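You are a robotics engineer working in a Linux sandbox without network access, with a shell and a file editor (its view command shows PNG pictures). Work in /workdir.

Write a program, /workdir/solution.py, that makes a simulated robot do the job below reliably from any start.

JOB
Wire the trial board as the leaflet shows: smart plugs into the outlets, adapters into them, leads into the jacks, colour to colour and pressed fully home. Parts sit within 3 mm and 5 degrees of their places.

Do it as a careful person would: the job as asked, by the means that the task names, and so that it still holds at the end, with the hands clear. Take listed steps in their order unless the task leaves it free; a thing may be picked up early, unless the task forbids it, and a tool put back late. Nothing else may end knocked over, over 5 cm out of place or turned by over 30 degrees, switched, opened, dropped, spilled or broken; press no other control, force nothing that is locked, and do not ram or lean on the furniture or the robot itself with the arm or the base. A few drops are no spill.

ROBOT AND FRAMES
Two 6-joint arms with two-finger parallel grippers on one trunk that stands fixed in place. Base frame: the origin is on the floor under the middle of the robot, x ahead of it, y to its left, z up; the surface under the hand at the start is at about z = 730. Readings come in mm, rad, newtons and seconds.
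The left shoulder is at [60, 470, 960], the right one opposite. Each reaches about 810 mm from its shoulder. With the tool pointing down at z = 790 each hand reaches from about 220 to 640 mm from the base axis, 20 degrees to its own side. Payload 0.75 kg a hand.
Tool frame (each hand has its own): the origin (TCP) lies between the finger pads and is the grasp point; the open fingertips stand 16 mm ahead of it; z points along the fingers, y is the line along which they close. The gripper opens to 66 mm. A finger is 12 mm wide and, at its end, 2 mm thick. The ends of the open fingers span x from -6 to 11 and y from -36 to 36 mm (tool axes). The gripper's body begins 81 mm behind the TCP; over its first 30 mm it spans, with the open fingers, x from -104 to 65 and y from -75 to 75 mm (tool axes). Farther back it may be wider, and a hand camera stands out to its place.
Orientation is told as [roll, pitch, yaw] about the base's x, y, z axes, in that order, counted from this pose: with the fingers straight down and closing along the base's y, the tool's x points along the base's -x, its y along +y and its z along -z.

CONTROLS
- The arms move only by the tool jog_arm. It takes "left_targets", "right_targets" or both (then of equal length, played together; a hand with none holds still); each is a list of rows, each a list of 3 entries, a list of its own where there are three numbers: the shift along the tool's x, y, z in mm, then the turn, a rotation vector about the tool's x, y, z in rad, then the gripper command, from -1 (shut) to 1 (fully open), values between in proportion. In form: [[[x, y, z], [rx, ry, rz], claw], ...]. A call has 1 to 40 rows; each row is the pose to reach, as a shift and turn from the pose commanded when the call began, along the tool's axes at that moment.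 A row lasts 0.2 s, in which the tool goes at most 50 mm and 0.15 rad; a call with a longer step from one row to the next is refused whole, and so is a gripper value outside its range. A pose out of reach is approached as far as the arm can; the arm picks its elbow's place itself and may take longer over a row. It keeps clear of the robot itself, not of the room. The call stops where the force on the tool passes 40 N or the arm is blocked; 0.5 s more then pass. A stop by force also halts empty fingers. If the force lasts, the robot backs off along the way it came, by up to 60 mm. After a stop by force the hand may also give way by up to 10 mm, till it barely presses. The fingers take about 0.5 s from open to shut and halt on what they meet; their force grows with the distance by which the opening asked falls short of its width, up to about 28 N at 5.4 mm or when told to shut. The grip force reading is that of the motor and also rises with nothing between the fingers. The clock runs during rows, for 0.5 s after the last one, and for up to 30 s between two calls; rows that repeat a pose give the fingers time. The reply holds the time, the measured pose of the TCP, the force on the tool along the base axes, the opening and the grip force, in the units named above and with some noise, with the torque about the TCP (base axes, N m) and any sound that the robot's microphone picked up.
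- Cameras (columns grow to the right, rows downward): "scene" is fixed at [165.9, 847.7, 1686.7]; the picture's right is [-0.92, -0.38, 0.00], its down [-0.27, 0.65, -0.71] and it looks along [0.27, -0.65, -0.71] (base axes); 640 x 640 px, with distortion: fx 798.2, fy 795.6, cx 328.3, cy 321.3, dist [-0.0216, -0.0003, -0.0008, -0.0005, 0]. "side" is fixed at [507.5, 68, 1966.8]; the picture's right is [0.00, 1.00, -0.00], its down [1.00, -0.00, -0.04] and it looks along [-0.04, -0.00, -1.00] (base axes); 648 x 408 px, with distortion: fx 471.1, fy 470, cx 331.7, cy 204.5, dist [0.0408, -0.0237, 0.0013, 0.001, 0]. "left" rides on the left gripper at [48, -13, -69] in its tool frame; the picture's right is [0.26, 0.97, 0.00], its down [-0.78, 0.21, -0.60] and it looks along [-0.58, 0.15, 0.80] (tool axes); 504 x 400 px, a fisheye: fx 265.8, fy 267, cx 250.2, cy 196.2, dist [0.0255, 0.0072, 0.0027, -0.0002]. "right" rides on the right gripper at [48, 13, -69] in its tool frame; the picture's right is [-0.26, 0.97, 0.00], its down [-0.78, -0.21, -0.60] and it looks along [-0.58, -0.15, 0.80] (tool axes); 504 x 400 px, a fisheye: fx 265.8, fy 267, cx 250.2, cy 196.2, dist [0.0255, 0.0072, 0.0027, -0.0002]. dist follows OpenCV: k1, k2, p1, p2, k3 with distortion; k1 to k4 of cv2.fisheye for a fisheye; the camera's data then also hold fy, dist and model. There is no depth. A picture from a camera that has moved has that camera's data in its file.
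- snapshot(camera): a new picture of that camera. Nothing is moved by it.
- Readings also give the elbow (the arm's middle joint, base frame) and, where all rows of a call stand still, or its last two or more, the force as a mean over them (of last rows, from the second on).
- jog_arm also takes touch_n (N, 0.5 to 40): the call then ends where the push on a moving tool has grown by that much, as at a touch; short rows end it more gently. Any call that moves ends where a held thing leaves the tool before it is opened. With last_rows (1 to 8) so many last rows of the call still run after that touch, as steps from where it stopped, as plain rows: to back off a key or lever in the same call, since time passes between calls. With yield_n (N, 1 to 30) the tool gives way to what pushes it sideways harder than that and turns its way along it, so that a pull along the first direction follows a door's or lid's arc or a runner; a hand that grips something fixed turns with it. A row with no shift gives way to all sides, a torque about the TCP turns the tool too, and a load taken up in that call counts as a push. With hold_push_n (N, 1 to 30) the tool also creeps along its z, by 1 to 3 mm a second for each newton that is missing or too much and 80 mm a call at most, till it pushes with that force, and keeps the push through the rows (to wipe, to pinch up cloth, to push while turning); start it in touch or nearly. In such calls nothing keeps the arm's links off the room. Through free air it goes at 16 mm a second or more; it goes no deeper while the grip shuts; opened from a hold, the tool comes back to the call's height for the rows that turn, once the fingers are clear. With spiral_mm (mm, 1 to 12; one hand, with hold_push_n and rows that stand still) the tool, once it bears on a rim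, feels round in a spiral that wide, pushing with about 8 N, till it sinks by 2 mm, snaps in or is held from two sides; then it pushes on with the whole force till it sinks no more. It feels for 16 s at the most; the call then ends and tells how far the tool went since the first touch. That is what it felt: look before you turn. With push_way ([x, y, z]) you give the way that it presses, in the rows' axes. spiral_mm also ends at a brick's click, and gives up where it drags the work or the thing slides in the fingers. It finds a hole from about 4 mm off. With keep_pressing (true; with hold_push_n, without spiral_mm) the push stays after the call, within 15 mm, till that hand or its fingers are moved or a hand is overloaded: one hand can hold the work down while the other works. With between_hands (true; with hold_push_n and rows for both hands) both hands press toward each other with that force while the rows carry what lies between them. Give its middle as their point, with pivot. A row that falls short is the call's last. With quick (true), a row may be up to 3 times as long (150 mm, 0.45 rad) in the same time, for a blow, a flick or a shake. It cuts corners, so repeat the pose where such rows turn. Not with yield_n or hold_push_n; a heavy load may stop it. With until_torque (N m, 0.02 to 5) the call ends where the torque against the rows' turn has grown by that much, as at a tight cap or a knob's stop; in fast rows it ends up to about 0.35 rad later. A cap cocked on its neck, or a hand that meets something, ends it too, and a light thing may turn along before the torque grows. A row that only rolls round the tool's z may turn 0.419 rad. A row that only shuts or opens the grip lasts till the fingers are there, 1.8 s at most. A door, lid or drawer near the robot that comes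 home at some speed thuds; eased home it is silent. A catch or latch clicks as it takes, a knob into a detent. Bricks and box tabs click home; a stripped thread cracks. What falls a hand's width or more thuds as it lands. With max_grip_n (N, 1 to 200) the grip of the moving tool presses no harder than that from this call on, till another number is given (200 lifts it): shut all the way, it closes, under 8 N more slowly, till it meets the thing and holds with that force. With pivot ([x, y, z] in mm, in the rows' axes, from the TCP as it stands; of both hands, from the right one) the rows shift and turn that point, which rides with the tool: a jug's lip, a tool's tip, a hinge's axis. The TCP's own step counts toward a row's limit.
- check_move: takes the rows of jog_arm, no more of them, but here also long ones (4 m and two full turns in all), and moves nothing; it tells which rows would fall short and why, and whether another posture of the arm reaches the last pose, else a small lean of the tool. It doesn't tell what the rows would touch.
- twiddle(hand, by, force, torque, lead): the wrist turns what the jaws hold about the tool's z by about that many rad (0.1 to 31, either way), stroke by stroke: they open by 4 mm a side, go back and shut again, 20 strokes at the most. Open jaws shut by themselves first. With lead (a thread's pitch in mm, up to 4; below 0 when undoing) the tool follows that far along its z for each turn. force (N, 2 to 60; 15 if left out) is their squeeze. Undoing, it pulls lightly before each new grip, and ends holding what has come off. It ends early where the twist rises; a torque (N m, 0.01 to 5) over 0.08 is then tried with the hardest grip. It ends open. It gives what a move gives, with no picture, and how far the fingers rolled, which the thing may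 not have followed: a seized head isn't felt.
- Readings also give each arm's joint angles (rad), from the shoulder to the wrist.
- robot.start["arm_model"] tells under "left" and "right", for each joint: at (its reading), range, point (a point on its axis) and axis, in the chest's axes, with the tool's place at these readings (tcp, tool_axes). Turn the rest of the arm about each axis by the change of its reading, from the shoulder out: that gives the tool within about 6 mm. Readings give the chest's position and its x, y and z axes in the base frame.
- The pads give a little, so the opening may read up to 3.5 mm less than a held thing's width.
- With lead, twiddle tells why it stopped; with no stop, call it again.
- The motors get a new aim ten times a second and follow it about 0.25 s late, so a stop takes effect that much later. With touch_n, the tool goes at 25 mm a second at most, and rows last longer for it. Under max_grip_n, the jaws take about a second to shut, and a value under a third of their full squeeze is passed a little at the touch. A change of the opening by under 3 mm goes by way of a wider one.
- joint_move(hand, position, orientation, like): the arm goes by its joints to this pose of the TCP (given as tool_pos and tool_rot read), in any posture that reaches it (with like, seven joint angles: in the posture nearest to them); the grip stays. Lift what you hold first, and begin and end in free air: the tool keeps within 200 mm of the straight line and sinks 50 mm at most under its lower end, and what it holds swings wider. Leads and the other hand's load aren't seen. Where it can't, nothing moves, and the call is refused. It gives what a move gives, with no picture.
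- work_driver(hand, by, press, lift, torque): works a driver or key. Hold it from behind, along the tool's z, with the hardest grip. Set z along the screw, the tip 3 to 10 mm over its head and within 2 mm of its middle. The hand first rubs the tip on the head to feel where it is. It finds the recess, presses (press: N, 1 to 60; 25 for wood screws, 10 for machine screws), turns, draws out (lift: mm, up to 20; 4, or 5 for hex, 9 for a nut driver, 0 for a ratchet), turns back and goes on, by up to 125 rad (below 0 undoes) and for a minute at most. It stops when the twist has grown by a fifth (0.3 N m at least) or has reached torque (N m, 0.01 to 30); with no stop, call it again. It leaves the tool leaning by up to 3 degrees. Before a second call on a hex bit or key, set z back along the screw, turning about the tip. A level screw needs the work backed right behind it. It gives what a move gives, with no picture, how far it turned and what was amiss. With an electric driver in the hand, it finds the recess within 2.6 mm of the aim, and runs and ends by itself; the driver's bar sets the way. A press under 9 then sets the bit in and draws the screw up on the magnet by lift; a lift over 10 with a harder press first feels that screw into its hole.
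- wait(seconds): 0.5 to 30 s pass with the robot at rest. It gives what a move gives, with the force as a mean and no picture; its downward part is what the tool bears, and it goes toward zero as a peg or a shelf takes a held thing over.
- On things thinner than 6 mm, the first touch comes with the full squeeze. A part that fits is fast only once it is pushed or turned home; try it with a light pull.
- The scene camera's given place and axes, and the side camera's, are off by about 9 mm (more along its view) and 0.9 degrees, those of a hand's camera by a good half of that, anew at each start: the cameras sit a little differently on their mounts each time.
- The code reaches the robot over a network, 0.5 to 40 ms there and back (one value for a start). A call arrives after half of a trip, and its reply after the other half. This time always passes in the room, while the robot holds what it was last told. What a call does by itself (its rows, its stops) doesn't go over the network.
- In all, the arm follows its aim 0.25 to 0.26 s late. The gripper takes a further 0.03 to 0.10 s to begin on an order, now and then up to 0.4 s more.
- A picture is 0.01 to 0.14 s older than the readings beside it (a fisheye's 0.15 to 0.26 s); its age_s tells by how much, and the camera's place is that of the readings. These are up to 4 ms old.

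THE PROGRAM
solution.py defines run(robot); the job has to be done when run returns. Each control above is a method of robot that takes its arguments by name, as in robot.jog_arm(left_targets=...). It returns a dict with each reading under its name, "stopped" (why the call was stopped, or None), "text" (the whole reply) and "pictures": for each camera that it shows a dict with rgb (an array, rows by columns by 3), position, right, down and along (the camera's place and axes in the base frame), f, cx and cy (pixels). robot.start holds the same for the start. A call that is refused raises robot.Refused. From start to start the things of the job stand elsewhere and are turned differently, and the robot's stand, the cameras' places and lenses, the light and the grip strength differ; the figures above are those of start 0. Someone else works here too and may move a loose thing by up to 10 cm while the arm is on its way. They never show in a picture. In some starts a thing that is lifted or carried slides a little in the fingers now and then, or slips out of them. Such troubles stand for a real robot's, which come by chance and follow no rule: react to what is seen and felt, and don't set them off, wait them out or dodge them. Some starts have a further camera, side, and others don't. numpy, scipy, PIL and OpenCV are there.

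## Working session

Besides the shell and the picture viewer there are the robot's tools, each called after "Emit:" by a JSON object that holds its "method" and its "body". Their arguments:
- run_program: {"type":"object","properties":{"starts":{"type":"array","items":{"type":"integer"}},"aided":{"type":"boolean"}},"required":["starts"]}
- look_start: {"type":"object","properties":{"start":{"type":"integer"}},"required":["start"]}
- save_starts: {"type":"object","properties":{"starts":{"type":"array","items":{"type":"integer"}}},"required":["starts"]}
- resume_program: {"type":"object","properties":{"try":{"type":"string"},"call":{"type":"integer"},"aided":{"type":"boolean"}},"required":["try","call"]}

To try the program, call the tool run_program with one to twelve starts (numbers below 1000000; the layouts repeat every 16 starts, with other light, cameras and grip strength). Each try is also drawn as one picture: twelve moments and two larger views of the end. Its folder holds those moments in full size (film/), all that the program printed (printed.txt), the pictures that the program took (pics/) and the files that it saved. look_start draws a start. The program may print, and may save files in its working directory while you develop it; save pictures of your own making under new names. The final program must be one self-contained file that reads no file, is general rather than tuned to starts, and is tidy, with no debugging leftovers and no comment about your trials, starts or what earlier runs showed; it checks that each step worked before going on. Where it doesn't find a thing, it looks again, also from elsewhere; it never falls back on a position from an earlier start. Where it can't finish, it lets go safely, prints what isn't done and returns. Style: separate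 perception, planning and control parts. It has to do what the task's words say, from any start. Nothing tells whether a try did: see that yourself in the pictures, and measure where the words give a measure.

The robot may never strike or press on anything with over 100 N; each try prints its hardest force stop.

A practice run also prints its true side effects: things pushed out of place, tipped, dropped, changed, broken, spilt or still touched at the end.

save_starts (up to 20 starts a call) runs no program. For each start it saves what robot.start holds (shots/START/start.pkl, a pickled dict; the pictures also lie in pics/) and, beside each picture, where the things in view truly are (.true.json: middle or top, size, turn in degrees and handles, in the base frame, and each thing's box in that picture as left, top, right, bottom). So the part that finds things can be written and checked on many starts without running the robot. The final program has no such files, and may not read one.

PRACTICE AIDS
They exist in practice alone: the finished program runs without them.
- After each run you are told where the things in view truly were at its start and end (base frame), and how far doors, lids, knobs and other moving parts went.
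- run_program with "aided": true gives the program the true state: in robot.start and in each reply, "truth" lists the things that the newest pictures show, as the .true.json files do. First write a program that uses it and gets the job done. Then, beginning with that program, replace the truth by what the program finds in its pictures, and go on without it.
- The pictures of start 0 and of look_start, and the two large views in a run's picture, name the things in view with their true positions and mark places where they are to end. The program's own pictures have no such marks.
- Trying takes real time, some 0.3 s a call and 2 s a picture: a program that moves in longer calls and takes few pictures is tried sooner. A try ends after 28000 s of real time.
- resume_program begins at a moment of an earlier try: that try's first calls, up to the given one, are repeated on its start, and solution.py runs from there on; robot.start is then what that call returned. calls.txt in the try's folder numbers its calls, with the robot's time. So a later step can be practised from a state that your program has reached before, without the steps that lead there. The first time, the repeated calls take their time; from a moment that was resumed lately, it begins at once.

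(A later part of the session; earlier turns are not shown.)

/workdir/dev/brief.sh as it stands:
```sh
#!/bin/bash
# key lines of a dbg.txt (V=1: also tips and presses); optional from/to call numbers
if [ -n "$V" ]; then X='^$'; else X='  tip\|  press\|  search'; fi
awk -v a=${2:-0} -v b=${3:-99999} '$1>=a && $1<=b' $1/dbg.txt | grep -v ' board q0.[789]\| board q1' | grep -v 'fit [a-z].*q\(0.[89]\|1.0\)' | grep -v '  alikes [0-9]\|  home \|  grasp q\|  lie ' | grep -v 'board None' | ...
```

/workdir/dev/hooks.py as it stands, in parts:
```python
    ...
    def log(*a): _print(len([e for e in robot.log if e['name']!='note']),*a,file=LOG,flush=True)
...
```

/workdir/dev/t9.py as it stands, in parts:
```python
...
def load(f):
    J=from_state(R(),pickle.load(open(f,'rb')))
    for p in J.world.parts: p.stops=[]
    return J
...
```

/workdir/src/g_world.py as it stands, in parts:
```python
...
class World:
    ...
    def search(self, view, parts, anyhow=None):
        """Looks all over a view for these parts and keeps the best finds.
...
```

View /workdir/v/a.png

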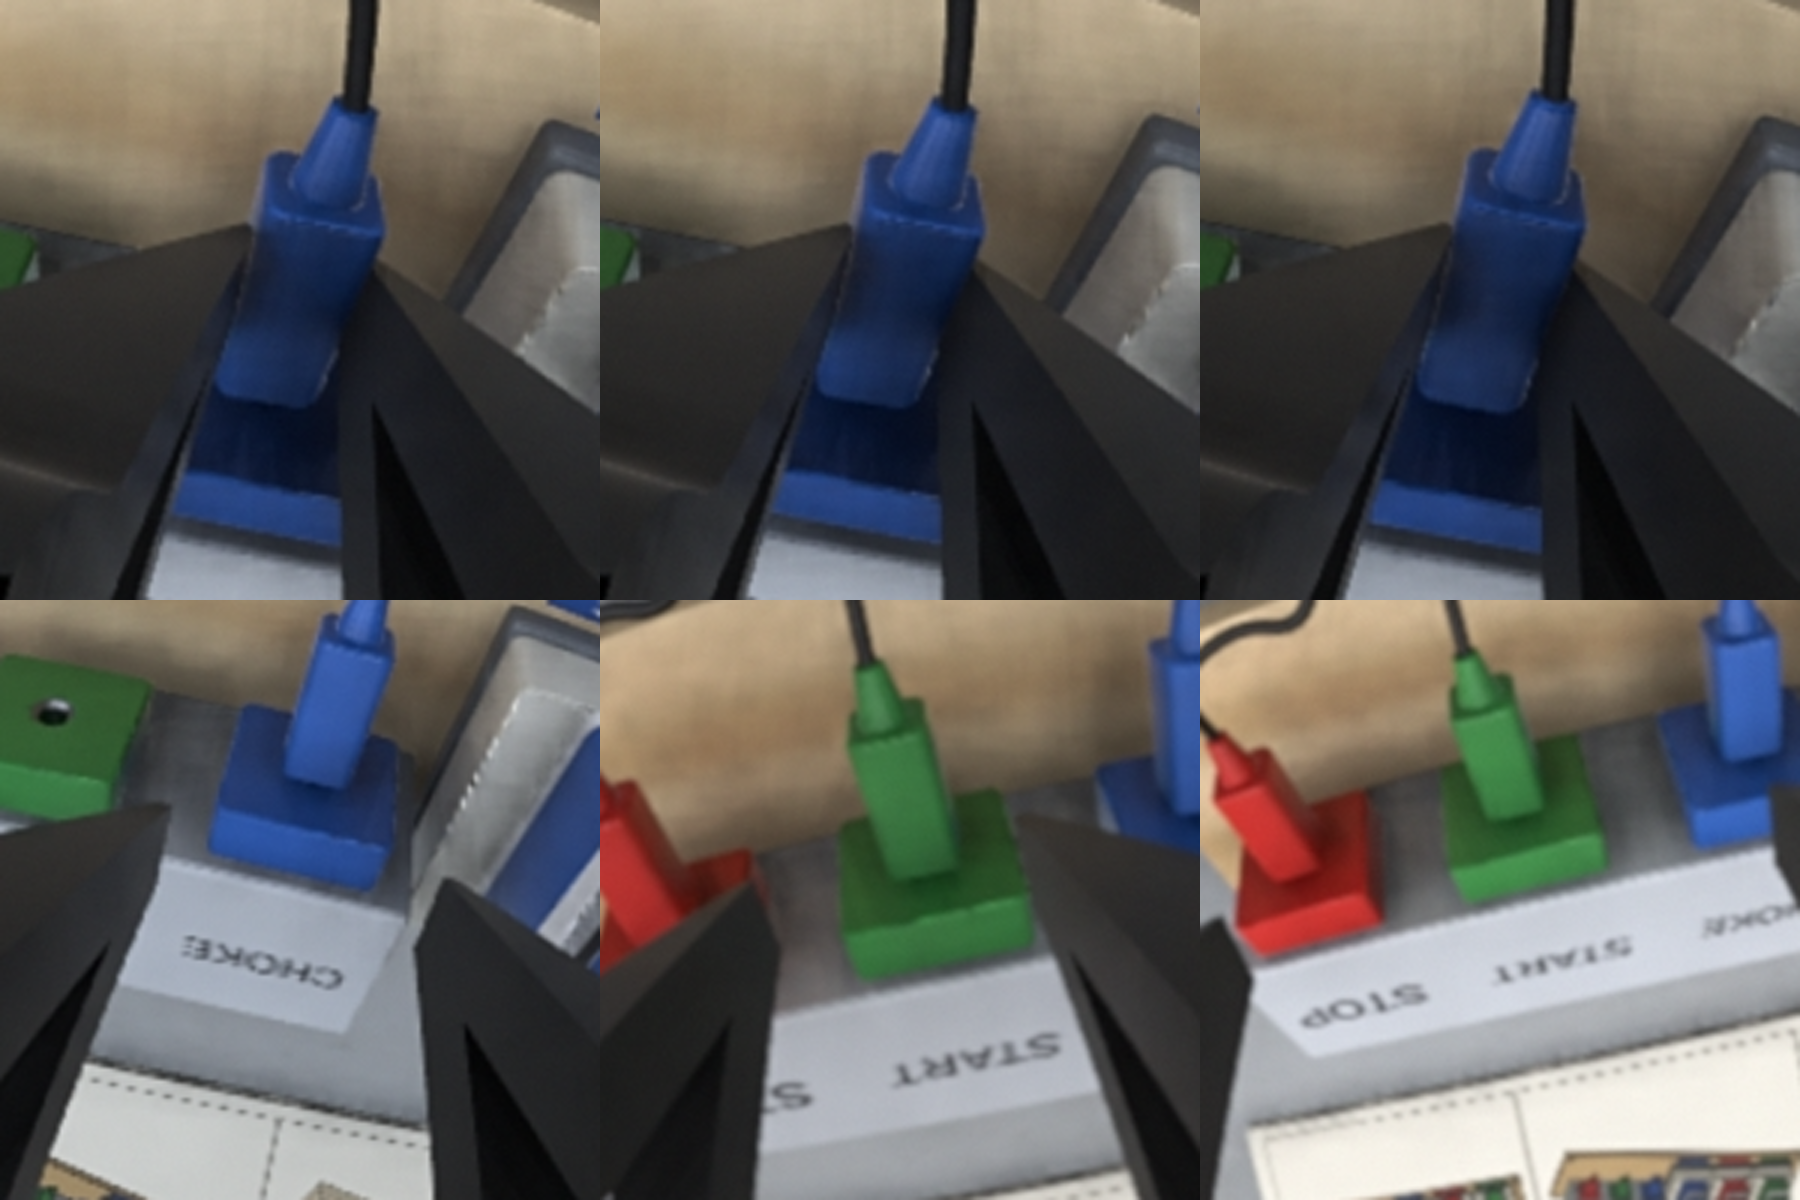

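```bash
cd /workdir; grep "SEAT.*barrel" runs/01[6789]_*/dbg.txt runs/02*/dbg.txt | python3 -c "
import sys,re,numpy as np
for l in sys.stdin:
    p=np.array(re.search(r'\[([^\]]*)\]',l)[1].split(),float)
    if p[2]<-1.55: print(l.strip())"; cat > dev/bp.py <<'E'
# barrel insertions: presses after entering, with gap / offsets
import sys,re,numpy as np
rows=[]
for f in sys.argv[1:]:
    cur=None
    for l in open(f+'/dbg.txt'):
        if 'INSERT' in l: cur=dict(r=f[5:],n=l.split()[0],who=l.split()[2][0]+l.split()[5][0],s=[],F=None,s0=None) if 'barrel' in l else None
        elif cur is None: continue
        elif '  press' in l: cur['F']=int(l.split()[-1])
        elif '  tip' in l:
            m=re.search(r'tip \[([^\]]*)\] d (\S+) rot \[([^\]]*)\] F \[([^\]]*)\] snaps (\d+)',l);y,z=map(float,m[1].split());sn=int(m[5])
            if cur['s0'] is None: cur['s0']=sn
            if float(m[2])<-1: cur['s'].append(f"{cur['F']}:{9.5+float(m[2]):.1f}/{z:+.1f}{'s'*(sn>cur['s0'])}")
        elif 'PRINT stopped' in l: cur['s'].append(f"{cur['F']}:STOP")
        elif 'SEAT' in l: print(cur['r'],cur['n'],cur['who'],' '.join(cur['s']),'=>',re.search(r'\[([^\]]*)\]',l)[1]);cur=None
E
python3 dev/bp.py runs/021_* runs/020_* | sed 's/None://;s/  */ /g;s/_start/:/'
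```

```text
runs/016_start7/dbg.txt:362 SEAT blue barrel plug [ 0.4  0.  -1.6] [ 6.1 -0.3 -0.7] seated snapped
runs/017_start27/dbg.txt:425 SEAT red barrel plug [-1.3 -0.5 -2.8] [ 2.3 -0.6 -0.6] seated snapped
runs/018_start45/dbg.txt:350 SEAT blue barrel plug [-1.3  0.3 -1.6] [26.4 -0.3  0.2] seated snapped
runs/018_start46/dbg.txt:557 SEAT green barrel plug [-4.8 -0.8 -5.3] [-15.7  -3.8  -1.7] NOT SEATED NO SNAP
runs/018_start51/dbg.txt:440 SEAT red barrel plug [-0.6 -0.2 -1.8] [24.3  0.1 -1. ] seated snapped
runs/018_start61/dbg.txt:395 SEAT red barrel plug [ 1.2 -1.4 -4.9] [ 5.1 -5.  -0.7] NOT SEATED snapped
runs/019_start107/dbg.txt:627 SEAT green barrel plug [-1.2  0.1 -1.7] [-26.4  -0.5  -0.9] seated snapped
runs/021_start129/dbg.txt:352 SEAT blue barrel plug [-1.   0.4 -2.9] [-0.7 -1.1  0.1] seated snapped
021:128 337 br 5.8/+0.1 4:0.9/+0.2s 8:0.5/+0.1s => -1. -0.7 0.5
021:128 368 rr 6.9/+0.1 4:1.9/+0.1 8:0.4/+0.1s => -0.6 -0.1 -0. 
021:128 414 gr 6.0/+0.2 4:0.8/+0.3s 8:0.6/+0.2s => -0.8 -0.1 0.2
021:129 329 bl 7.3/-0.5 4:5.9/-0.6 4:3.0/-0.5s 8:2.3/-0.4s 12:1.6/-2.4s 16:STOP => -1. 0.4 -2.9
021:129 363 rr 6.4/-0.6 4:1.1/-0.5s 8:0.1/-0.5s => -0.3 -0.3 -0.5
021:129 407 gr 5.7/-0.6 4:0.6/-0.4s => -0.8 -0.3 -0.4
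021:130 366 br 6.4/+0.8 4:1.0/+0.8s 8:STOP => -1.3 -0.6 1.1
021:130 397 rr 6.6/+0.3 4:1.1/+0.3s 8:0.9/+0.3s => -1. -0.2 0.2
021:130 447 gr 6.2/+0.2 4:1.6/+0.3s 8:0.8/+0.3s 12:0.7/+0.2s => -1.1 -0.3 -0. 
021:131 343 br 5.2/+0.1 4:0.7/+0.1s => -1.1 -0.9 0.7
021:131 370 rr 5.5/+0.5 4:0.7/+0.4s => -1. -0.3 0.1
021:131 422 gr 6.4/-0.3 4:0.9/-0.2s 8:0.5/-0.2s => -1.1 0.2 0.2
021:132 335 br 6.6/+0.0 4:0.3/-0.2s => -0.4 -0.1 -0.1
021:132 360 rr 5.9/-0.0 4:0.5/-0.2s => -0.8 -0.9 0.4
021:132 405 gr 5.9/+0.0 4:2.1/+0.0 8:0.4/+0.1s => -0.7 -0.3 -0.1
021:133 312 br 5.5/-0.0 4:0.5/-0.1s => -0.8 0. 0.1
021:133 345 rr 6.1/-0.0 4:0.9/+0.0s 8:0.8/-0.3s => -1. -0. -0.
021:133 390 gr 6.1/-0.3 4:0.7/+0.0s => -1.1 -0.8 0.3
021:134 374 br 6.1/-0.0 4:1.0/-0.3s 8:-0.2/-0.3s => -0.7 -1.2 0.4
021:134 402 rr 5.3/-0.4 4:1.2/-0.2s 8:1.1/-0.2s => -0.8 -0.4 -0.4
021:134 463 gr 5.7/+0.6 4:1.0/+0.5s 8:0.6/+0.4s => -0.9 -0.1 0.2
021:135 324 br 6.0/+0.2 4:0.8/+0.1s 8:STOP => -1.2 -0.7 0.6
021:135 352 rr 6.1/-0.8 4:1.5/-0.7s 8:1.4/-0.7s => -0.9 -0.1 -0.9
021:135 397 gr 5.5/-0.6 4:1.0/-0.9s 8:0.2/-1.0s => -0.4 -0.4 -0.9
021:136 343 br 6.0/+0.0 4:0.6/+0.1s => -0.9 -0.8 0.6
021:136 364 rr 5.6/-0.3 4:0.8/-0.1s => -0.7 -0.5 -0.3
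021:136 412 gr 6.2/-0.2 4:0.9/-0.0s 8:0.7/+0.0s => -0.9 -0.4 -0.1
021:137 337 br 7.5/-0.6 4:4.9/-0.5 4:1.5/-0.3s 8:1.3/-0.2s => -1.1 -0.1 -0.5
021:137 366 rr 6.3/-0.6 4:0.9/-0.6s 8:0.8/-0.5s => -1.1 -1. -0. 
021:137 409 gr 6.8/-0.8 4:0.7/-0.5s => -1. -0.4 -0.3
021:138 379 br 6.6/-0.0 4:2.9/-0.0 8:0.1/-0.1s => -1. -0.9 0.6
021:138 433 rr 6.3/-0.0 4:2.0/+0.0s 8:0.9/+0.1s 12:0.7/-0.1s => -0.5 -0.2 -0.5
021:138 478 gr 7.2/-0.4 4:4.8/-0.4 4:0.5/-0.5s => -1.2 -0.2 -0.5
021:139 317 br 6.9/-0.2 4:0.7/-0.1s => -1.1 -0.5 0.2
021:139 357 rr 6.2/+0.2 4:0.8/+0.3s 8:0.8/+0.3s => -1. -0.4 0. 
021:139 406 gr 6.3/+0.3 4:1.3/+0.1s 8:0.8/+0.1s => -1.3 0. 0.4
020:111 448 br 7.4/+0.3 4:4.8/+0.3 4:1.1/+0.6s 8:STOP => -1.1 -0.6 0.6
020:111 488 rr 6.3/-0.1 4:1.0/+0.2s 8:0.9/+0.4s => -1.3 -0.8 0.8
020:111 533 gr 6.2/-0.0 4:0.9/+0.1s 8:0.8/+0.0s => -1. -0.8 -0. 
020:114 450 br 6.8/+0.1 4:2.1/+0.2s 8:1.5/+0.3s 12:1.3/+0.3s => -1. -0.4 -0.2
020:114 504 rr 5.8/+0.5 4:1.2/+0.2s 8:1.2/+0.3s => -0.8 -0.3 -0.1
020:114 551 gr 5.6/+0.2 4:1.1/+0.4s 8:1.1/+0.4s => -1. -0.2 0.3
020:115 504 br 5.9/+1.1 4:1.0/+1.1s 8:0.9/+1.0s => -1.7 -0.4 2. 
020:115 538 br -0.5/-0.2 4:-0.6/-0.6 => -0. -0.2 -0.7
020:115 554 rr 6.0/+0.1 4:0.7/+0.0s => -0.7 0. -0.2
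020:115 604 gr 6.3/+0.3 4:1.6/+0.5s 8:1.4/+0.3s => -1.8 -0.3 1.2
020:115 629 gr -1.2/-0.7 4:-0.9/-0.7 => 0.5 -0.1 -0.7
020:116 534 br 5.9/-0.5 4:1.0/-0.2s 8:0.9/-0.3s => -1.2 -0.9 0.2
020:116 575 rr 5.8/+0.2 4:1.2/+0.2s 8:0.9/+0.2s 12:STOP => -0.8 -0.3 -0.1
020:116 629 gr 7.0/-0.0 4:5.2/+0.1 4:2.1/+0.1s 8:0.6/+0.1s => -0.6 -0.3 -0.1
020:117 452 br 6.8/-0.1 4:0.5/+0.1s => -0.7 -0.2 -0.1
020:117 494 rr 5.8/-0.1 4:0.9/-0.1s 8:0.5/+0.0s => -0.8 -0. 0. 
020:117 543 gr 5.5/-0.1 4:0.6/+0.2s => -0.9 -0. 0.2
020:118 531 br 6.2/+0.3 4:1.1/+0.3s 8:0.7/+0.3s => -1. -0.2 0.4
020:118 568 rr 5.7/+0.4 4:1.0/+0.3s 8:0.9/+0.1s => -0.8 -0.3 -0.1
020:118 617 gr 5.9/+0.1 4:0.8/+0.1s 8:0.7/+0.0s => -0.9 -0.4 -0. 
020:119 587 br 5.7/+0.4 4:1.0/+0.4s 8:0.9/+0.2s => -1.9 -0.5 1. 
020:119 623 br 0.6/+0.6 4:0.2/+0.1 => -1. -0.8 0.5
020:119 657 rr 7.8/-0.3 4:5.7/-0.1 4:1.2/+0.1s 8:1.1/+0.1s => -1. -0.2 -0. 
020:119 701 gr 5.8/+0.0 4:1.3/+0.3s 8:0.8/+0.3s 12:0.6/-0.4s => -1.1 -0. -0.5
020:120 488 br 6.0/-0.6 4:0.5/-0.5s => -0.9 -0.8 0. 
020:120 511 rr 5.6/+0.3 4:1.5/+0.1s 8:0.4/+0.2s => -0.8 -0.2 0. 
020:120 556 gr 5.1/+0.0 4:0.5/-0.1s => -0.8 -0.2 -0. 
020:122 481 br 6.2/-0.3 4:1.0/-0.1s 8:0.8/-0.2s => -1.4 -0.7 0.7
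020:122 527 rr 5.6/-0.0 4:0.4/-0.1s => -0.6 -0.6 -0.1
020:122 569 gr 5.7/-0.2 4:0.7/-0.1s => -0.8 -0.4 -0.2
020:126 497 br 6.3/+0.8 4:1.2/+1.0s 8:1.1/+0.9s => -1.5 -0.7 1.7
020:126 545 rr 6.3/+0.3 4:1.1/+0.4s 8:1.0/+0.4s => -1.4 -0.7 0.8
020:126 592 gr 6.0/+0.1 4:1.7/+0.1s 8:0.8/+0.1s 12:STOP => -1. -0.4 -0.1
```

```bash
cd /workdir; V=1 dev/brief.sh runs/018_start61 372 415 | cut -c1-110; echo; V=1 dev/brief.sh runs/017_start27 408 426 | cut -c1-110; grep "lie.*red barrel" runs/017_start27/dbg.txt runs/018_start61/dbg.txt; grep -ho "red barrel plug middle[^;]*" runs/017_start27/* 2>/dev/null | tail -2; python3 - <<'E'
import pickle
L=pickle.load(open('/workdir/runs/021_start129/log.pkl','rb'));n=0
for e in L['log']:
    if e['name']=='note': continue
    n+=1
    if 339<=n<=351 and e['name']=='jog_arm':
        r=e['reply'];print(n,r['left_tool_pos'],r['left_force'],r['left_finger_gap'],[l for l in r['text'].splitlines() if 'heard' in l or 'stop' in l], [round(x,1) for x in e['kw']['left_targets'][-1][0]])
E
```

```text
378 INSERT redB right gap 13.9 grasp [-30.1 -12.9 3.7]
380 tip [-1.1 -0.7] d 17.6 rot [29.8 -0.3 -0.4] F [3.3 3.4 4.6] snaps 3
384 tip [-0.5 1.2] d 4.7 rot [30.2 0.2 0.2] F [-11.1 -9.3 2.2] snaps 3
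387 tip [-0.1 0.1] d 3.3 rot [30.1 0.2 0.1] F [-12.5 -9.6 2.5] snaps 3
389 tip [-0.3 -0.8] d -3.5 rot [30 0.7 0.] F [-16.8 -10.4 3.4] snaps 3
389 press 4
391 SLID q0.83 [1.7 -3.7 -2.7] [-0.5 -5.1 1.8]
391 tip [-2.2 -4.3] d -10.7 rot [29.5 -5.1 0.5] F [-19.5 -10 4.6] snaps 4
391 press 0
395 SEAT redB [1.2 -1.4 -4.9] [5.1 -5. -0.7] NOT SEATED snapped
395 PICK redB right at [497. -193.1 766.4] y-1 up[0.1 0.1 1.] pitch 15
403 INSERT redB right gap 12.3 grasp [0 -14.5 0.5]
404 tip [-0.3 1.] d -8.9 rot [-0.2 -4.1 -0.7] F [-9. -5.3 3.6] snaps 4
404 press 4
406 tip [-0.1 0.6] d -9.0 rot [-0.1 -0.3 0.4] F [-23.1 -13.4 5.6] snaps 4
406 press 0
410 SEAT redB [-0.9 -0.4 0.4] [-0.6 -0.3 -0.6] seated snapped
410 LOCATE greenB
413 search 0s
415 search green b q0.77 m8=8 2s

411 tip [0.3 0.1] d 5.8 rot [-34.2 -0.2 0.2] F [-11. -7.6 2.9] snaps 2
413 fit redB q0.72 n65 sup0.50 x2 d [-1.3 0.6 0.5] [0.1 -4.8 -3.8] z768 roll-34
413 SLID q0.72 [-1.3 0.6 0.5] [0.1 -4.8 -3.8]
413 tip [0.7 -3.4] d -1.1 rot [-33.3 -4.8 -1.5] F [-15. -9.1 4.] snaps 2
413 press 4
415 fit redB q0.74 n62 sup0.54 x2 d [0.4 -0.2 -0.5] [0 -1.4 -1.2] z768 roll-34
415 tip [0.6 -3.3] d -2.7 rot [-33.4 -4.7 -2.] F [-14.7 -6.7 7.] snaps 2
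415 press 4
417 fit redB q0.73 n62 sup0.71 x2 d [0.2 -0.2 0.1] [0 -1.2 -0.8] z769 roll-34
417 tip [0.7 -3.1] d -3.9 rot [-33.6 0.9 0.4] F [-28.3 -14.1 6.5] snaps 2
417 press 8
419 fit redB q0.74 n58 sup0.72 x2 d [-0.1 -0.6 0.2] [0.1 -2.1 -1.8] z769 roll-34
419 tip [0.9 -3.] d -7.1 rot [-33.8 0.2 0.] F [-16.4 -3.5 10.7] snaps 3
419 press 12
421 fit redB q0.74 n62 sup0.65 x2 d [-2. -1.1 0.9] [0.1 -2. -1.7] z770 roll-34
421 tip [0.8 -2.7] d -8.9 rot [-33.8 -0.4 0.1] F [-23.5 -8.6 9.5] snaps 3
421 press 0
425 SEAT redB [-1.3 -0.5 -2.8] [2.3 -0.6 -0.6] seated snapped
425 PICK greenB right at [327.2 91.6 739.2] y63 up[0 -0.6 0.8] pitch 23
runs/017_start27/dbg.txt:425   lie red barrel plug [-1.3 -0.5 -2.8] [ 2.3 -0.6 -0.6]
runs/017_start27/dbg.txt:457   lie red barrel plug [-0.6 -1.1 -2.6] [17.6 -0.8 -0.2]
runs/018_start61/dbg.txt:395   lie red barrel plug [ 1.2 -1.4 -4.9] [ 5.1 -5.  -0.7]
runs/018_start61/dbg.txt:410   lie red barrel plug [-0.9 -0.4  0.4] [-0.6 -0.3 -0.6]
runs/018_start61/dbg.txt:465   lie red barrel plug [-0.8 -0.5  0.1] [15.  -0.5 -0. ]
339 [474.7, 3.7, 788.2] [-21.4, 24.6, 3.5] 11.7 [] [-9.2, 0.6, 2.4]
341 [475.9, 3.8, 788.1] [-24.7, 25.9, 5.4] 11.7 [] [-7.7, 2.2, -0.6]
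343 [478.7, 3.7, 788.5] [-24.6, 23.9, 4.6] 11.5 ['heard: snap'] [-2.4, 0.3, 0.8]
345 [479.2, 3.6, 788.1] [-20.4, 14.2, 7.2] 11.5 [] [-7.3, 2.2, -0.5]
347 [479.9, 3.0, 785.5] [-9.0, -7.7, 8.1] 11.6 [] [-7.4, 2.2, -0.5]
349 [479.8, 3.0, 785.8] [6.5, -10.8, 4.5] 11.5 ['stops so far: 1, the hardest at 40 N', 'stopped in row 4 (left hand): the force on the tool passed its limit at 40 N (the readings are from after the stop); the commanded pose is now the measured one'] [-7.9, 2.5, -0.3]
350 [479.6, 3.2, 785.7] [6.1, -9.6, 0.7] 31.0 ['stops so far: 1, the hardest at 40 N'] [-0.0, 0.0, 0.0]
351 [465.0, 0.3, 843.8] [14.2, -19.3, -4.1] 31.0 ['stops so far: 1, the hardest at 40 N'] [-12.4, -4.2, -74.1]
```

```bash
cd /workdir; ls; ls src bak | tail -50; wc -l src/*.py; cat dev/mk.sh
```

```text
__pycache__
bak
dev
pics
runs
shots
solution.py
src
start0
v
bak:
src_016
src_017
src_018
src_019
src_020
src_021

src:
a_geometry.py
b_shapes.py
c_models.py
d_vision.py
e_kinematics.py
f_eyes.py
g_world.py
h_planner.py
k_arm.py
l_hand.py
m_job.py
   171 src/a_geometry.py
   145 src/b_shapes.py
   198 src/c_models.py
   297 src/d_vision.py
   177 src/e_kinematics.py
    49 src/f_eyes.py
   378 src/g_world.py
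   316 src/h_planner.py
   123 src/k_arm.py
   100 src/l_hand.py
   400 src/m_job.py
  2354 total
#!/bin/bash
# dev/mk.sh extra files... -> solution.py
cd /workdir; cat src/*.py "$@" > solution.py; python3 -m py_compile solution.py && wc -l solution.py
```

```bash
cd /workdir; cat src/m_job.py
```

```text
# =============================================================================
# The job
# =============================================================================

class Job:
    # Where a hand looks from: x, y toward its own side, z, pitch, yaw toward its own side.
    BOARD_VIEWS = ((390, 110, 930, 0, 0), (430, 90, 870, 25, -15))
    TABLE_VIEWS = ((340, 300, 920, 5, 0), (480, 320, 900, 20, 0), (340, 170, 920, 0, -20), (400, 430, 900, 10, 25),
                   (560, 230, 920, 25, -10), (330, 60, 900, -20, 0), (330, 330, 900, -25, 0), (560, 450, 920, 25, 10))
    TRIALS = np.array([(0, 0), (0, 0), (0, -1.3), (0, 1.3), (1.4, 0), (-1.4, 0)])  # aims (mm) across a socket's mouth
    TIGHT = 0.8  # a gap (mm) that no more pressing is spent on

    def __init__(self, robot):
        self.world = World(robot.start)
        self.hands = {name: Hand(robot, name, self.world) for name in HANDS}
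        self.plans = {}
        self.check_views = {}

    def call(self, name):
        """Hands the table over to one arm."""
        for hand in self.hands.values():
            if hand.name != name:
                hand.park()
        return self.hands[name]

    # ---- finding ----------------------------------------------------------------

    def look_from(self, name, tool):
        """A view from this pose, or None where the hand can't get there."""
        try:
            hand = self.call(name)
            hand.arm.open_to(66)
            hand.travel(tool, 42.0)
        except Trouble as trouble:
            print(trouble)
            return None
        picture = hand.eye.snapshot()
        if hand.eye.mount_count < 200 and hand.arm.gap > 64.5:
            hand.eye.measure_mount(picture)
        view = View(hand.eye, picture, hand.arm.gap)
        fit = self.world.sight_board(view)
        if fit:
            hand.eye.measure_glare(fit)
        return view

    def lookouts(self, name, places):
        side = self.hands[name].side
        return [(name, looking_pose((x, y * side, z), pitch, yaw * side)) for x, y, z, pitch, yaw in places]

    def survey(self):
        world = self.world
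        for hand in self.hands.values():
            hand.arm.rebase()
        for name, kinds in (("left", (ADAPTER, BARREL_PLUG)), ("right", (SMART_PLUG,))):
            for lookout in self.lookouts(name, self.BOARD_VIEWS):
                self.look_from(*lookout)
            for lookout in self.lookouts(name, self.TABLE_VIEWS):
                unsure = [p for p in world.parts if p.kind in kinds and not p.sure]
                view = self.look_from(*lookout) if unsure or world.board is None else None
                if view and world.board is not None:
                    world.search(view, unsure)
        if world.board is None:
            raise DeadEnd("the board is not to be found")

    def locate(self, part):
        """Searches for a part and its fellows: round its last place, all over the table, and where its colour showed."""
        world = self.world
        fellows = [p for p in world.parts if p.kind is part.kind and not p.plugged]
        last = apply(part.pose, part.kind.middle) if part.pose is not None else np.array([400.0, 0, 0])
        by_socket = norm(last - (world.board @ part.socket())[:3, 3]) < 60
        last[2] = last[2] if by_socket else TABLE_Z + 20
        for fellow in fellows:
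            fellow.lose()

        def search(lookouts, done):
            for lookout in lookouts:
                view = None if done() else self.look_from(*lookout)
                if view and by_socket:
                    world.find_in_socket(view, part)
                if view and not part.plugged:
                    world.search(view, fellows, part)

        search(viewpoints(world, last), lambda: part.sure)
        for name in HANDS if last[1] > 0 else HANDS[::-1]:
            search(self.lookouts(name, self.BOARD_VIEWS[:1] + self.TABLE_VIEWS), lambda: part.merit)
        for _, point in list(part.hints):
            search(viewpoints(world, point)[:2], lambda: part.merit)
        if not part.merit:
            raise DeadEnd("the %s is not to be found" % part.name)
        search(viewpoints(world, apply(part.pose, part.kind.middle)),
               lambda: part.sure and (world.in_the_open(part) or len(part.sight_lines) > 2))
        if not world.in_the_open(part):
            world.triangulate(part)
        for fellow in fellows:
            if fellow is not part and fellow.merit and not world.in_the_open(fellow):
                fellow.lose()
        part.located = True
        self.plans.clear()

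    # ---- taking and leaving -----------------------------------------------------

    def pick(self, part, name, grasp, width):
        hand, world = self.call(name), self.world

        def target(back=0.0):
            return part.kind.levelled(part.pose) @ grasp @ shift(z=-back)

        hand.arm.open_to(width + SPARE_OPENING)
        part.pose = world.place_of(part)
        planned = part.pose
        hand.travel(target(APPROACH))
        world.measure(hand.look(), part, 8, 5)
        distance, angle = separation(*map(part.kind.levelled, (planned, part.pose)))
        if distance > 20 or angle > 15 * DEG:
            raise Trouble("the %s has moved" % part.name)
        part.failed_grasps.append((name, grasp))
        hand.home_in(target(APPROACH), target(25), 2.0, 2)
        world.measure(hand.look(), part, 3, 2)
        hand.glide(target(), 5)
        hand.take(part, width)
        if not hand.gripping:
            hand.let_go()
            raise Trouble("the fingers did not close on the %s" % part.name)
        if not part.plugged:
            hand.slide(28 * EZ, 5)
        self.check_load(hand, settled=False)
        part.failed_grasps.pop()
        part.lifted = True

    def check_load(self, hand, settled=True):
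        """Measures how the part lies in the fingers; returns the view."""
        if not hand.gripping:
            raise Trouble("the %s is not in the hand" % hand.load.name)
        view = hand.look()
        hand.grasp = self.world.measure_grasp(view, hand.load, hand.grasp, hand.askew, settled)
        return view

    def put_down(self, hand, station):
        part = hand.load
        hand.travel(moved_by(station, 25 * EZ) @ hand.level_grasp)
        self.check_load(hand)
        hand.glide(station @ hand.level_grasp, 4)
        hand.let_go()
        part.pose = station
        part.stops.append(station)
        if part.kind.rolls:  # its lead may flick it round
            part.lose()
            self.world.search(hand.look(), [part], part)
        else:
            self.world.measure(hand.look(), part, 5, 5)
            if separation(part.pose, station)[1] > 25 * DEG:
                part.lose()
                raise Trouble("the %s has toppled" % part.name)

    def lay_aside(self, hand):
        """Leaves the held part on the bare table, however it sits in the fingers, or else where it keeps being stopped."""
        part = hand.load
        for _ in range(2):
            try:
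                tool = laying_pose(self.world, part, hand.model, hand.tool, hand.outline())
                if hand.tool[2, 3] < 850:
                    hand.draw_back(15)
                hand.travel(moved_by(tool, 30 * EZ))
                hand.glide(tool, 4)
                break
            except Trouble as trouble:
                print(trouble)
        part.lose()
        hand.let_go()

    # ---- plugging in ------------------------------------------------------------

    def sight_socket(self, hand, strained=False):
        """Looks at the held part and its socket together; returns the socket's pose and the part's pose in it."""
        part, view = hand.load, self.check_load(hand)
        socket = self.world.measure_socket(view, part, [(part.shape, view.tool @ inv(hand.grasp))], strained)
        return socket, inv(socket) @ view.tool @ inv(hand.grasp)

    def enter(self, hand):
        """Gets the prongs into the mouth of the socket, trying round it if need be; returns the socket's pose."""
        part, kind = hand.load, hand.load.kind
        asides = np.insert(self.TRIALS, np.abs(kind.way).argmax(), 0, 1)

        def before(socket, distance, aside=asides[0]):
            return socket @ shift(*(aside - (kind.prong + distance) * kind.way)) @ hand.level_grasp

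        hand.travel(before(self.world.board @ part.socket(), 18))
        socket, _ = self.sight_socket(hand)
        way = socket[:3, :3] @ kind.way
        for aside in asides:
            for distance in (5, 3, 3, 3):
                hand.home_in(before(socket, 18, aside), before(socket, distance, aside), 0.8, 3)
                socket, lie = self.sight_socket(hand)
                miss, distance = kind.tip(lie)
                if norm(miss - aside) < 0.75 and 1 < distance < 6:
                    break
            hand.slide((distance + 6.5) * way, 2)
            lie = self.sight_socket(hand, True)[1]
            if not kind.entered(lie):
                hand.press(hand.aim, way, kind.forces[0])
                lie = self.sight_socket(hand, True)[1]
            if kind.entered(lie):
                part.plugged, part.lie = True, lie
                return socket
            hand.glide(before(socket, 18), 5)
            self.check_load(hand, settled=False)
        part.failed_grasps.append((hand.name, hand.level_grasp))
        raise DeadEnd("the %s does not enter its socket" % part.name)

    def press_home(self, hand, socket, snaps):
        """Pushes harder and harder, against the part's lean, till it has snapped in and lies flush or sticks askew."""
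        part, kind, grasp = hand.load, hand.load.kind, hand.level_grasp
        way, lean, boost = socket[:3, :3] @ kind.way, np.zeros(3), 0.0
        part.pushes += 1
        try:
            for count, force in enumerate(kind.forces):
                former_gap, snapped = kind.gap(part.lie), part.snapped or hand.arm.snaps > snaps
                slant = np.eye(3) if kind.rolls else rot_exp(-4 * lean)
                hand.press(socket @ pose(rot_exp(lean)) @ grasp, socket[:3, :3] @ slant @ kind.way, force + boost)
                part.lie = self.sight_socket(hand, True)[1]
                gap, tilt = kind.gap(part.lie), rot_log(kind.levelled(part.lie)[:3, :3])
                stuck = former_gap - gap < 0.25
                if (snapped or hand.arm.snaps > snaps) and gap < self.TIGHT:
                    break
                if stuck and (snapped and kind.flush(part.lie) or count > 2 and norm(tilt) > 2 * DEG):
                    break
                lean = np.clip(lean - 0.7 * tilt, -3 * DEG, 3 * DEG)
                if not kind.rolls:
                    boost = np.clip(boost + 0.7 * (force + 2 - hand.arm.force[2]), -5, 10)
            hand.press(socket @ part.lie @ hand.grasp, way, 0)
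        finally:
            part.snapped |= hand.arm.snaps > snaps

    def check_seat(self, hand, part):
        self.check_views[part] = hand.name, hand.tool
        self.world.measure_lie(hand.look(), part)

    def insert(self, hand):
        part, snaps = hand.load, hand.arm.snaps
        socket = self.sight_socket(hand)[0] if part.plugged else self.enter(hand)
        self.press_home(hand, socket, snaps)
        hand.let_go()
        self.check_seat(hand, part)

    # ---- the whole --------------------------------------------------------------

    def plan(self, part, *questions):
        """Puts each question to the plain plan, then to the one that may turn the part any way, till there is an answer."""
        for question in questions:
            for anyhow in (False, True):
                if (part, anyhow) not in self.plans:
                    self.plans[part, anyhow] = GraspPlan(self.world, part, anyhow)
                try:
                    return question(self.plans[part, anyhow])
                except Trouble as trouble:
                    refusal = trouble
        raise refusal

    def holder_of(self, part):
        return next((hand for hand in self.hands.values() if hand.load is part), None)

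    def carry(self, hand):
        """Takes the held part to its socket, or to a place where it can be gripped anew."""
        part, station = hand.load, None
        if not part.plugged:
            must_stop = part.in_the_way or (hand.overfull and len(part.stops) < 5)
            station = self.plan(part, lambda plan: plan.next_stop(hand.name, hand.level_grasp, hand.width, must_stop))
        if part.kind is ADAPTER and not part.plugged:
            for tool in lead_detour(self.world, part, hand.tool)[:None if station is None else -1]:
                hand.travel(within_reach(hand.model.linkage, tool))
        if station is None:
            self.insert(hand)
        else:
            self.put_down(hand, station)

    def advance(self, part):
        """Takes a part one step toward its socket."""
        hand, place = self.holder_of(part), self.world.place_of(part)
        if hand:
            self.carry(hand)
        elif not (part.sure or part.located):
            self.locate(part)
        else:
            try:
                choice = self.plan(part, lambda plan: plan.pick(place), lambda plan: plan.snatch(place))
            except Trouble:
                part.lose()
                raise DeadEnd("there is no way to grasp the " + part.name)
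            self.pick(part, *choice)

    def recover(self, part, trouble, again):
        """Brings the hands into a known state after a step has gone wrong, maybe not for the first time."""
        hand, blocked = self.holder_of(part), isinstance(trouble, Blocked)
        if hand and part.plugged:
            if not blocked:
                hand.press(hand.tool, self.world.board[:3, :3] @ part.kind.way, 0)
            hand.let_go()
            self.check_seat(hand, part)
        elif hand:
            hand.arm.grip(0)
            if not hand.gripping:
                part.lose()
                hand.let_go()
            elif again or not blocked:
                self.lay_aside(hand)
        else:
            if (blocked or again) and not part.plugged:
                part.lose()
            for hand in self.hands.values():
                if blocked and hand.tool[2, 3] < 880:
                    hand.draw_back(30)

    def pursue(self, part, reached, steps):
        """Goes on with a part, getting over what goes wrong, till the aim is reached or out of reach."""
        dead_ends = failures = part.pushes = 0
        part.stops = []
        self.plans.clear()
        for _ in range(steps):
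            if reached() or dead_ends > 3 or part.pushes > 4:
                break
            try:
                self.advance(part)
                failures = 0
            except Trouble as trouble:
                print(trouble)
                failures += 1
                dead_ends += isinstance(trouble, DeadEnd) or failures > 3
                try:
                    self.recover(part, trouble, failures > 1)
                except Trouble as further:
                    print(further)

    def install(self, part):
        self.pursue(part, lambda: part.done, 36)
        self.free_hands()

    def clear_away(self, barrel):
        """Lays an adapter's barrel plug in its lane before the next lead can come to lie on it."""
        def laid():
            stops = len(barrel.stops)
            return not barrel.held and (stops > 1 or stops and off_lane(self.world, barrel, barrel.pose) < 60)

        barrel.lose()
        barrel.in_the_way = True
        self.pursue(barrel, laid, 16)
        barrel.in_the_way = False
        self.free_hands()

    def inspect(self):
        """Looks over the wired board, and closely at what seems amiss; an adapter's seat tells its smart plug's too."""
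        world = self.world
        for kind in (BARREL_PLUG, ADAPTER):
            parts = [part for part in world.parts if part.kind is kind]
            middle = np.mean([apply(world.place_of(part), kind.middle) for part in parts], 0)
            tool = looking_pose(middle, 25) @ shift(z=-90)
            name = min(HANDS, key=lambda name: posture_cost(self.hands[name].model, tool))
            for part in world.doubtful(self.look_from(name, tool), parts):
                if part in self.check_views and world.doubtful(self.look_from(*self.check_views[part]), [part]):
                    part.seated = False

    def work(self):
        world = self.world
        for _ in range(3):
            for kind in KINDS:
                for part in world.undone(kind) * 2:
                    barrel = world.part(BARREL_PLUG, part.colour)
                    if not part.done:
                        self.install(part)
                        if kind is ADAPTER and part.done and world.undone(kind) and not barrel.plugged:
                            self.clear_away(barrel)
                if world.undone(kind):
                    return
            self.inspect()
            if not world.undone(*KINDS):
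                return

    def free_hands(self):
        for hand in self.hands.values():
            if hand.load:
                hand.let_go() if hand.load.plugged else self.lay_aside(hand)

    def leave(self):
        """Empties the hands and takes them away."""
        for step in [self.free_hands] + [hand.park for hand in self.hands.values()]:
            try:
                step()
            except Trouble as trouble:
                print(trouble)


def run(robot):
    job = Job(robot)
    try:
        job.survey()
        job.work()
    except Trouble as trouble:
        print(trouble)
    job.leave()
    undone = [part.name for part in job.world.undone(*KINDS)]
    print("Not done: " + ", ".join(undone) if undone else "Done: all nine plugs are seated.")
```

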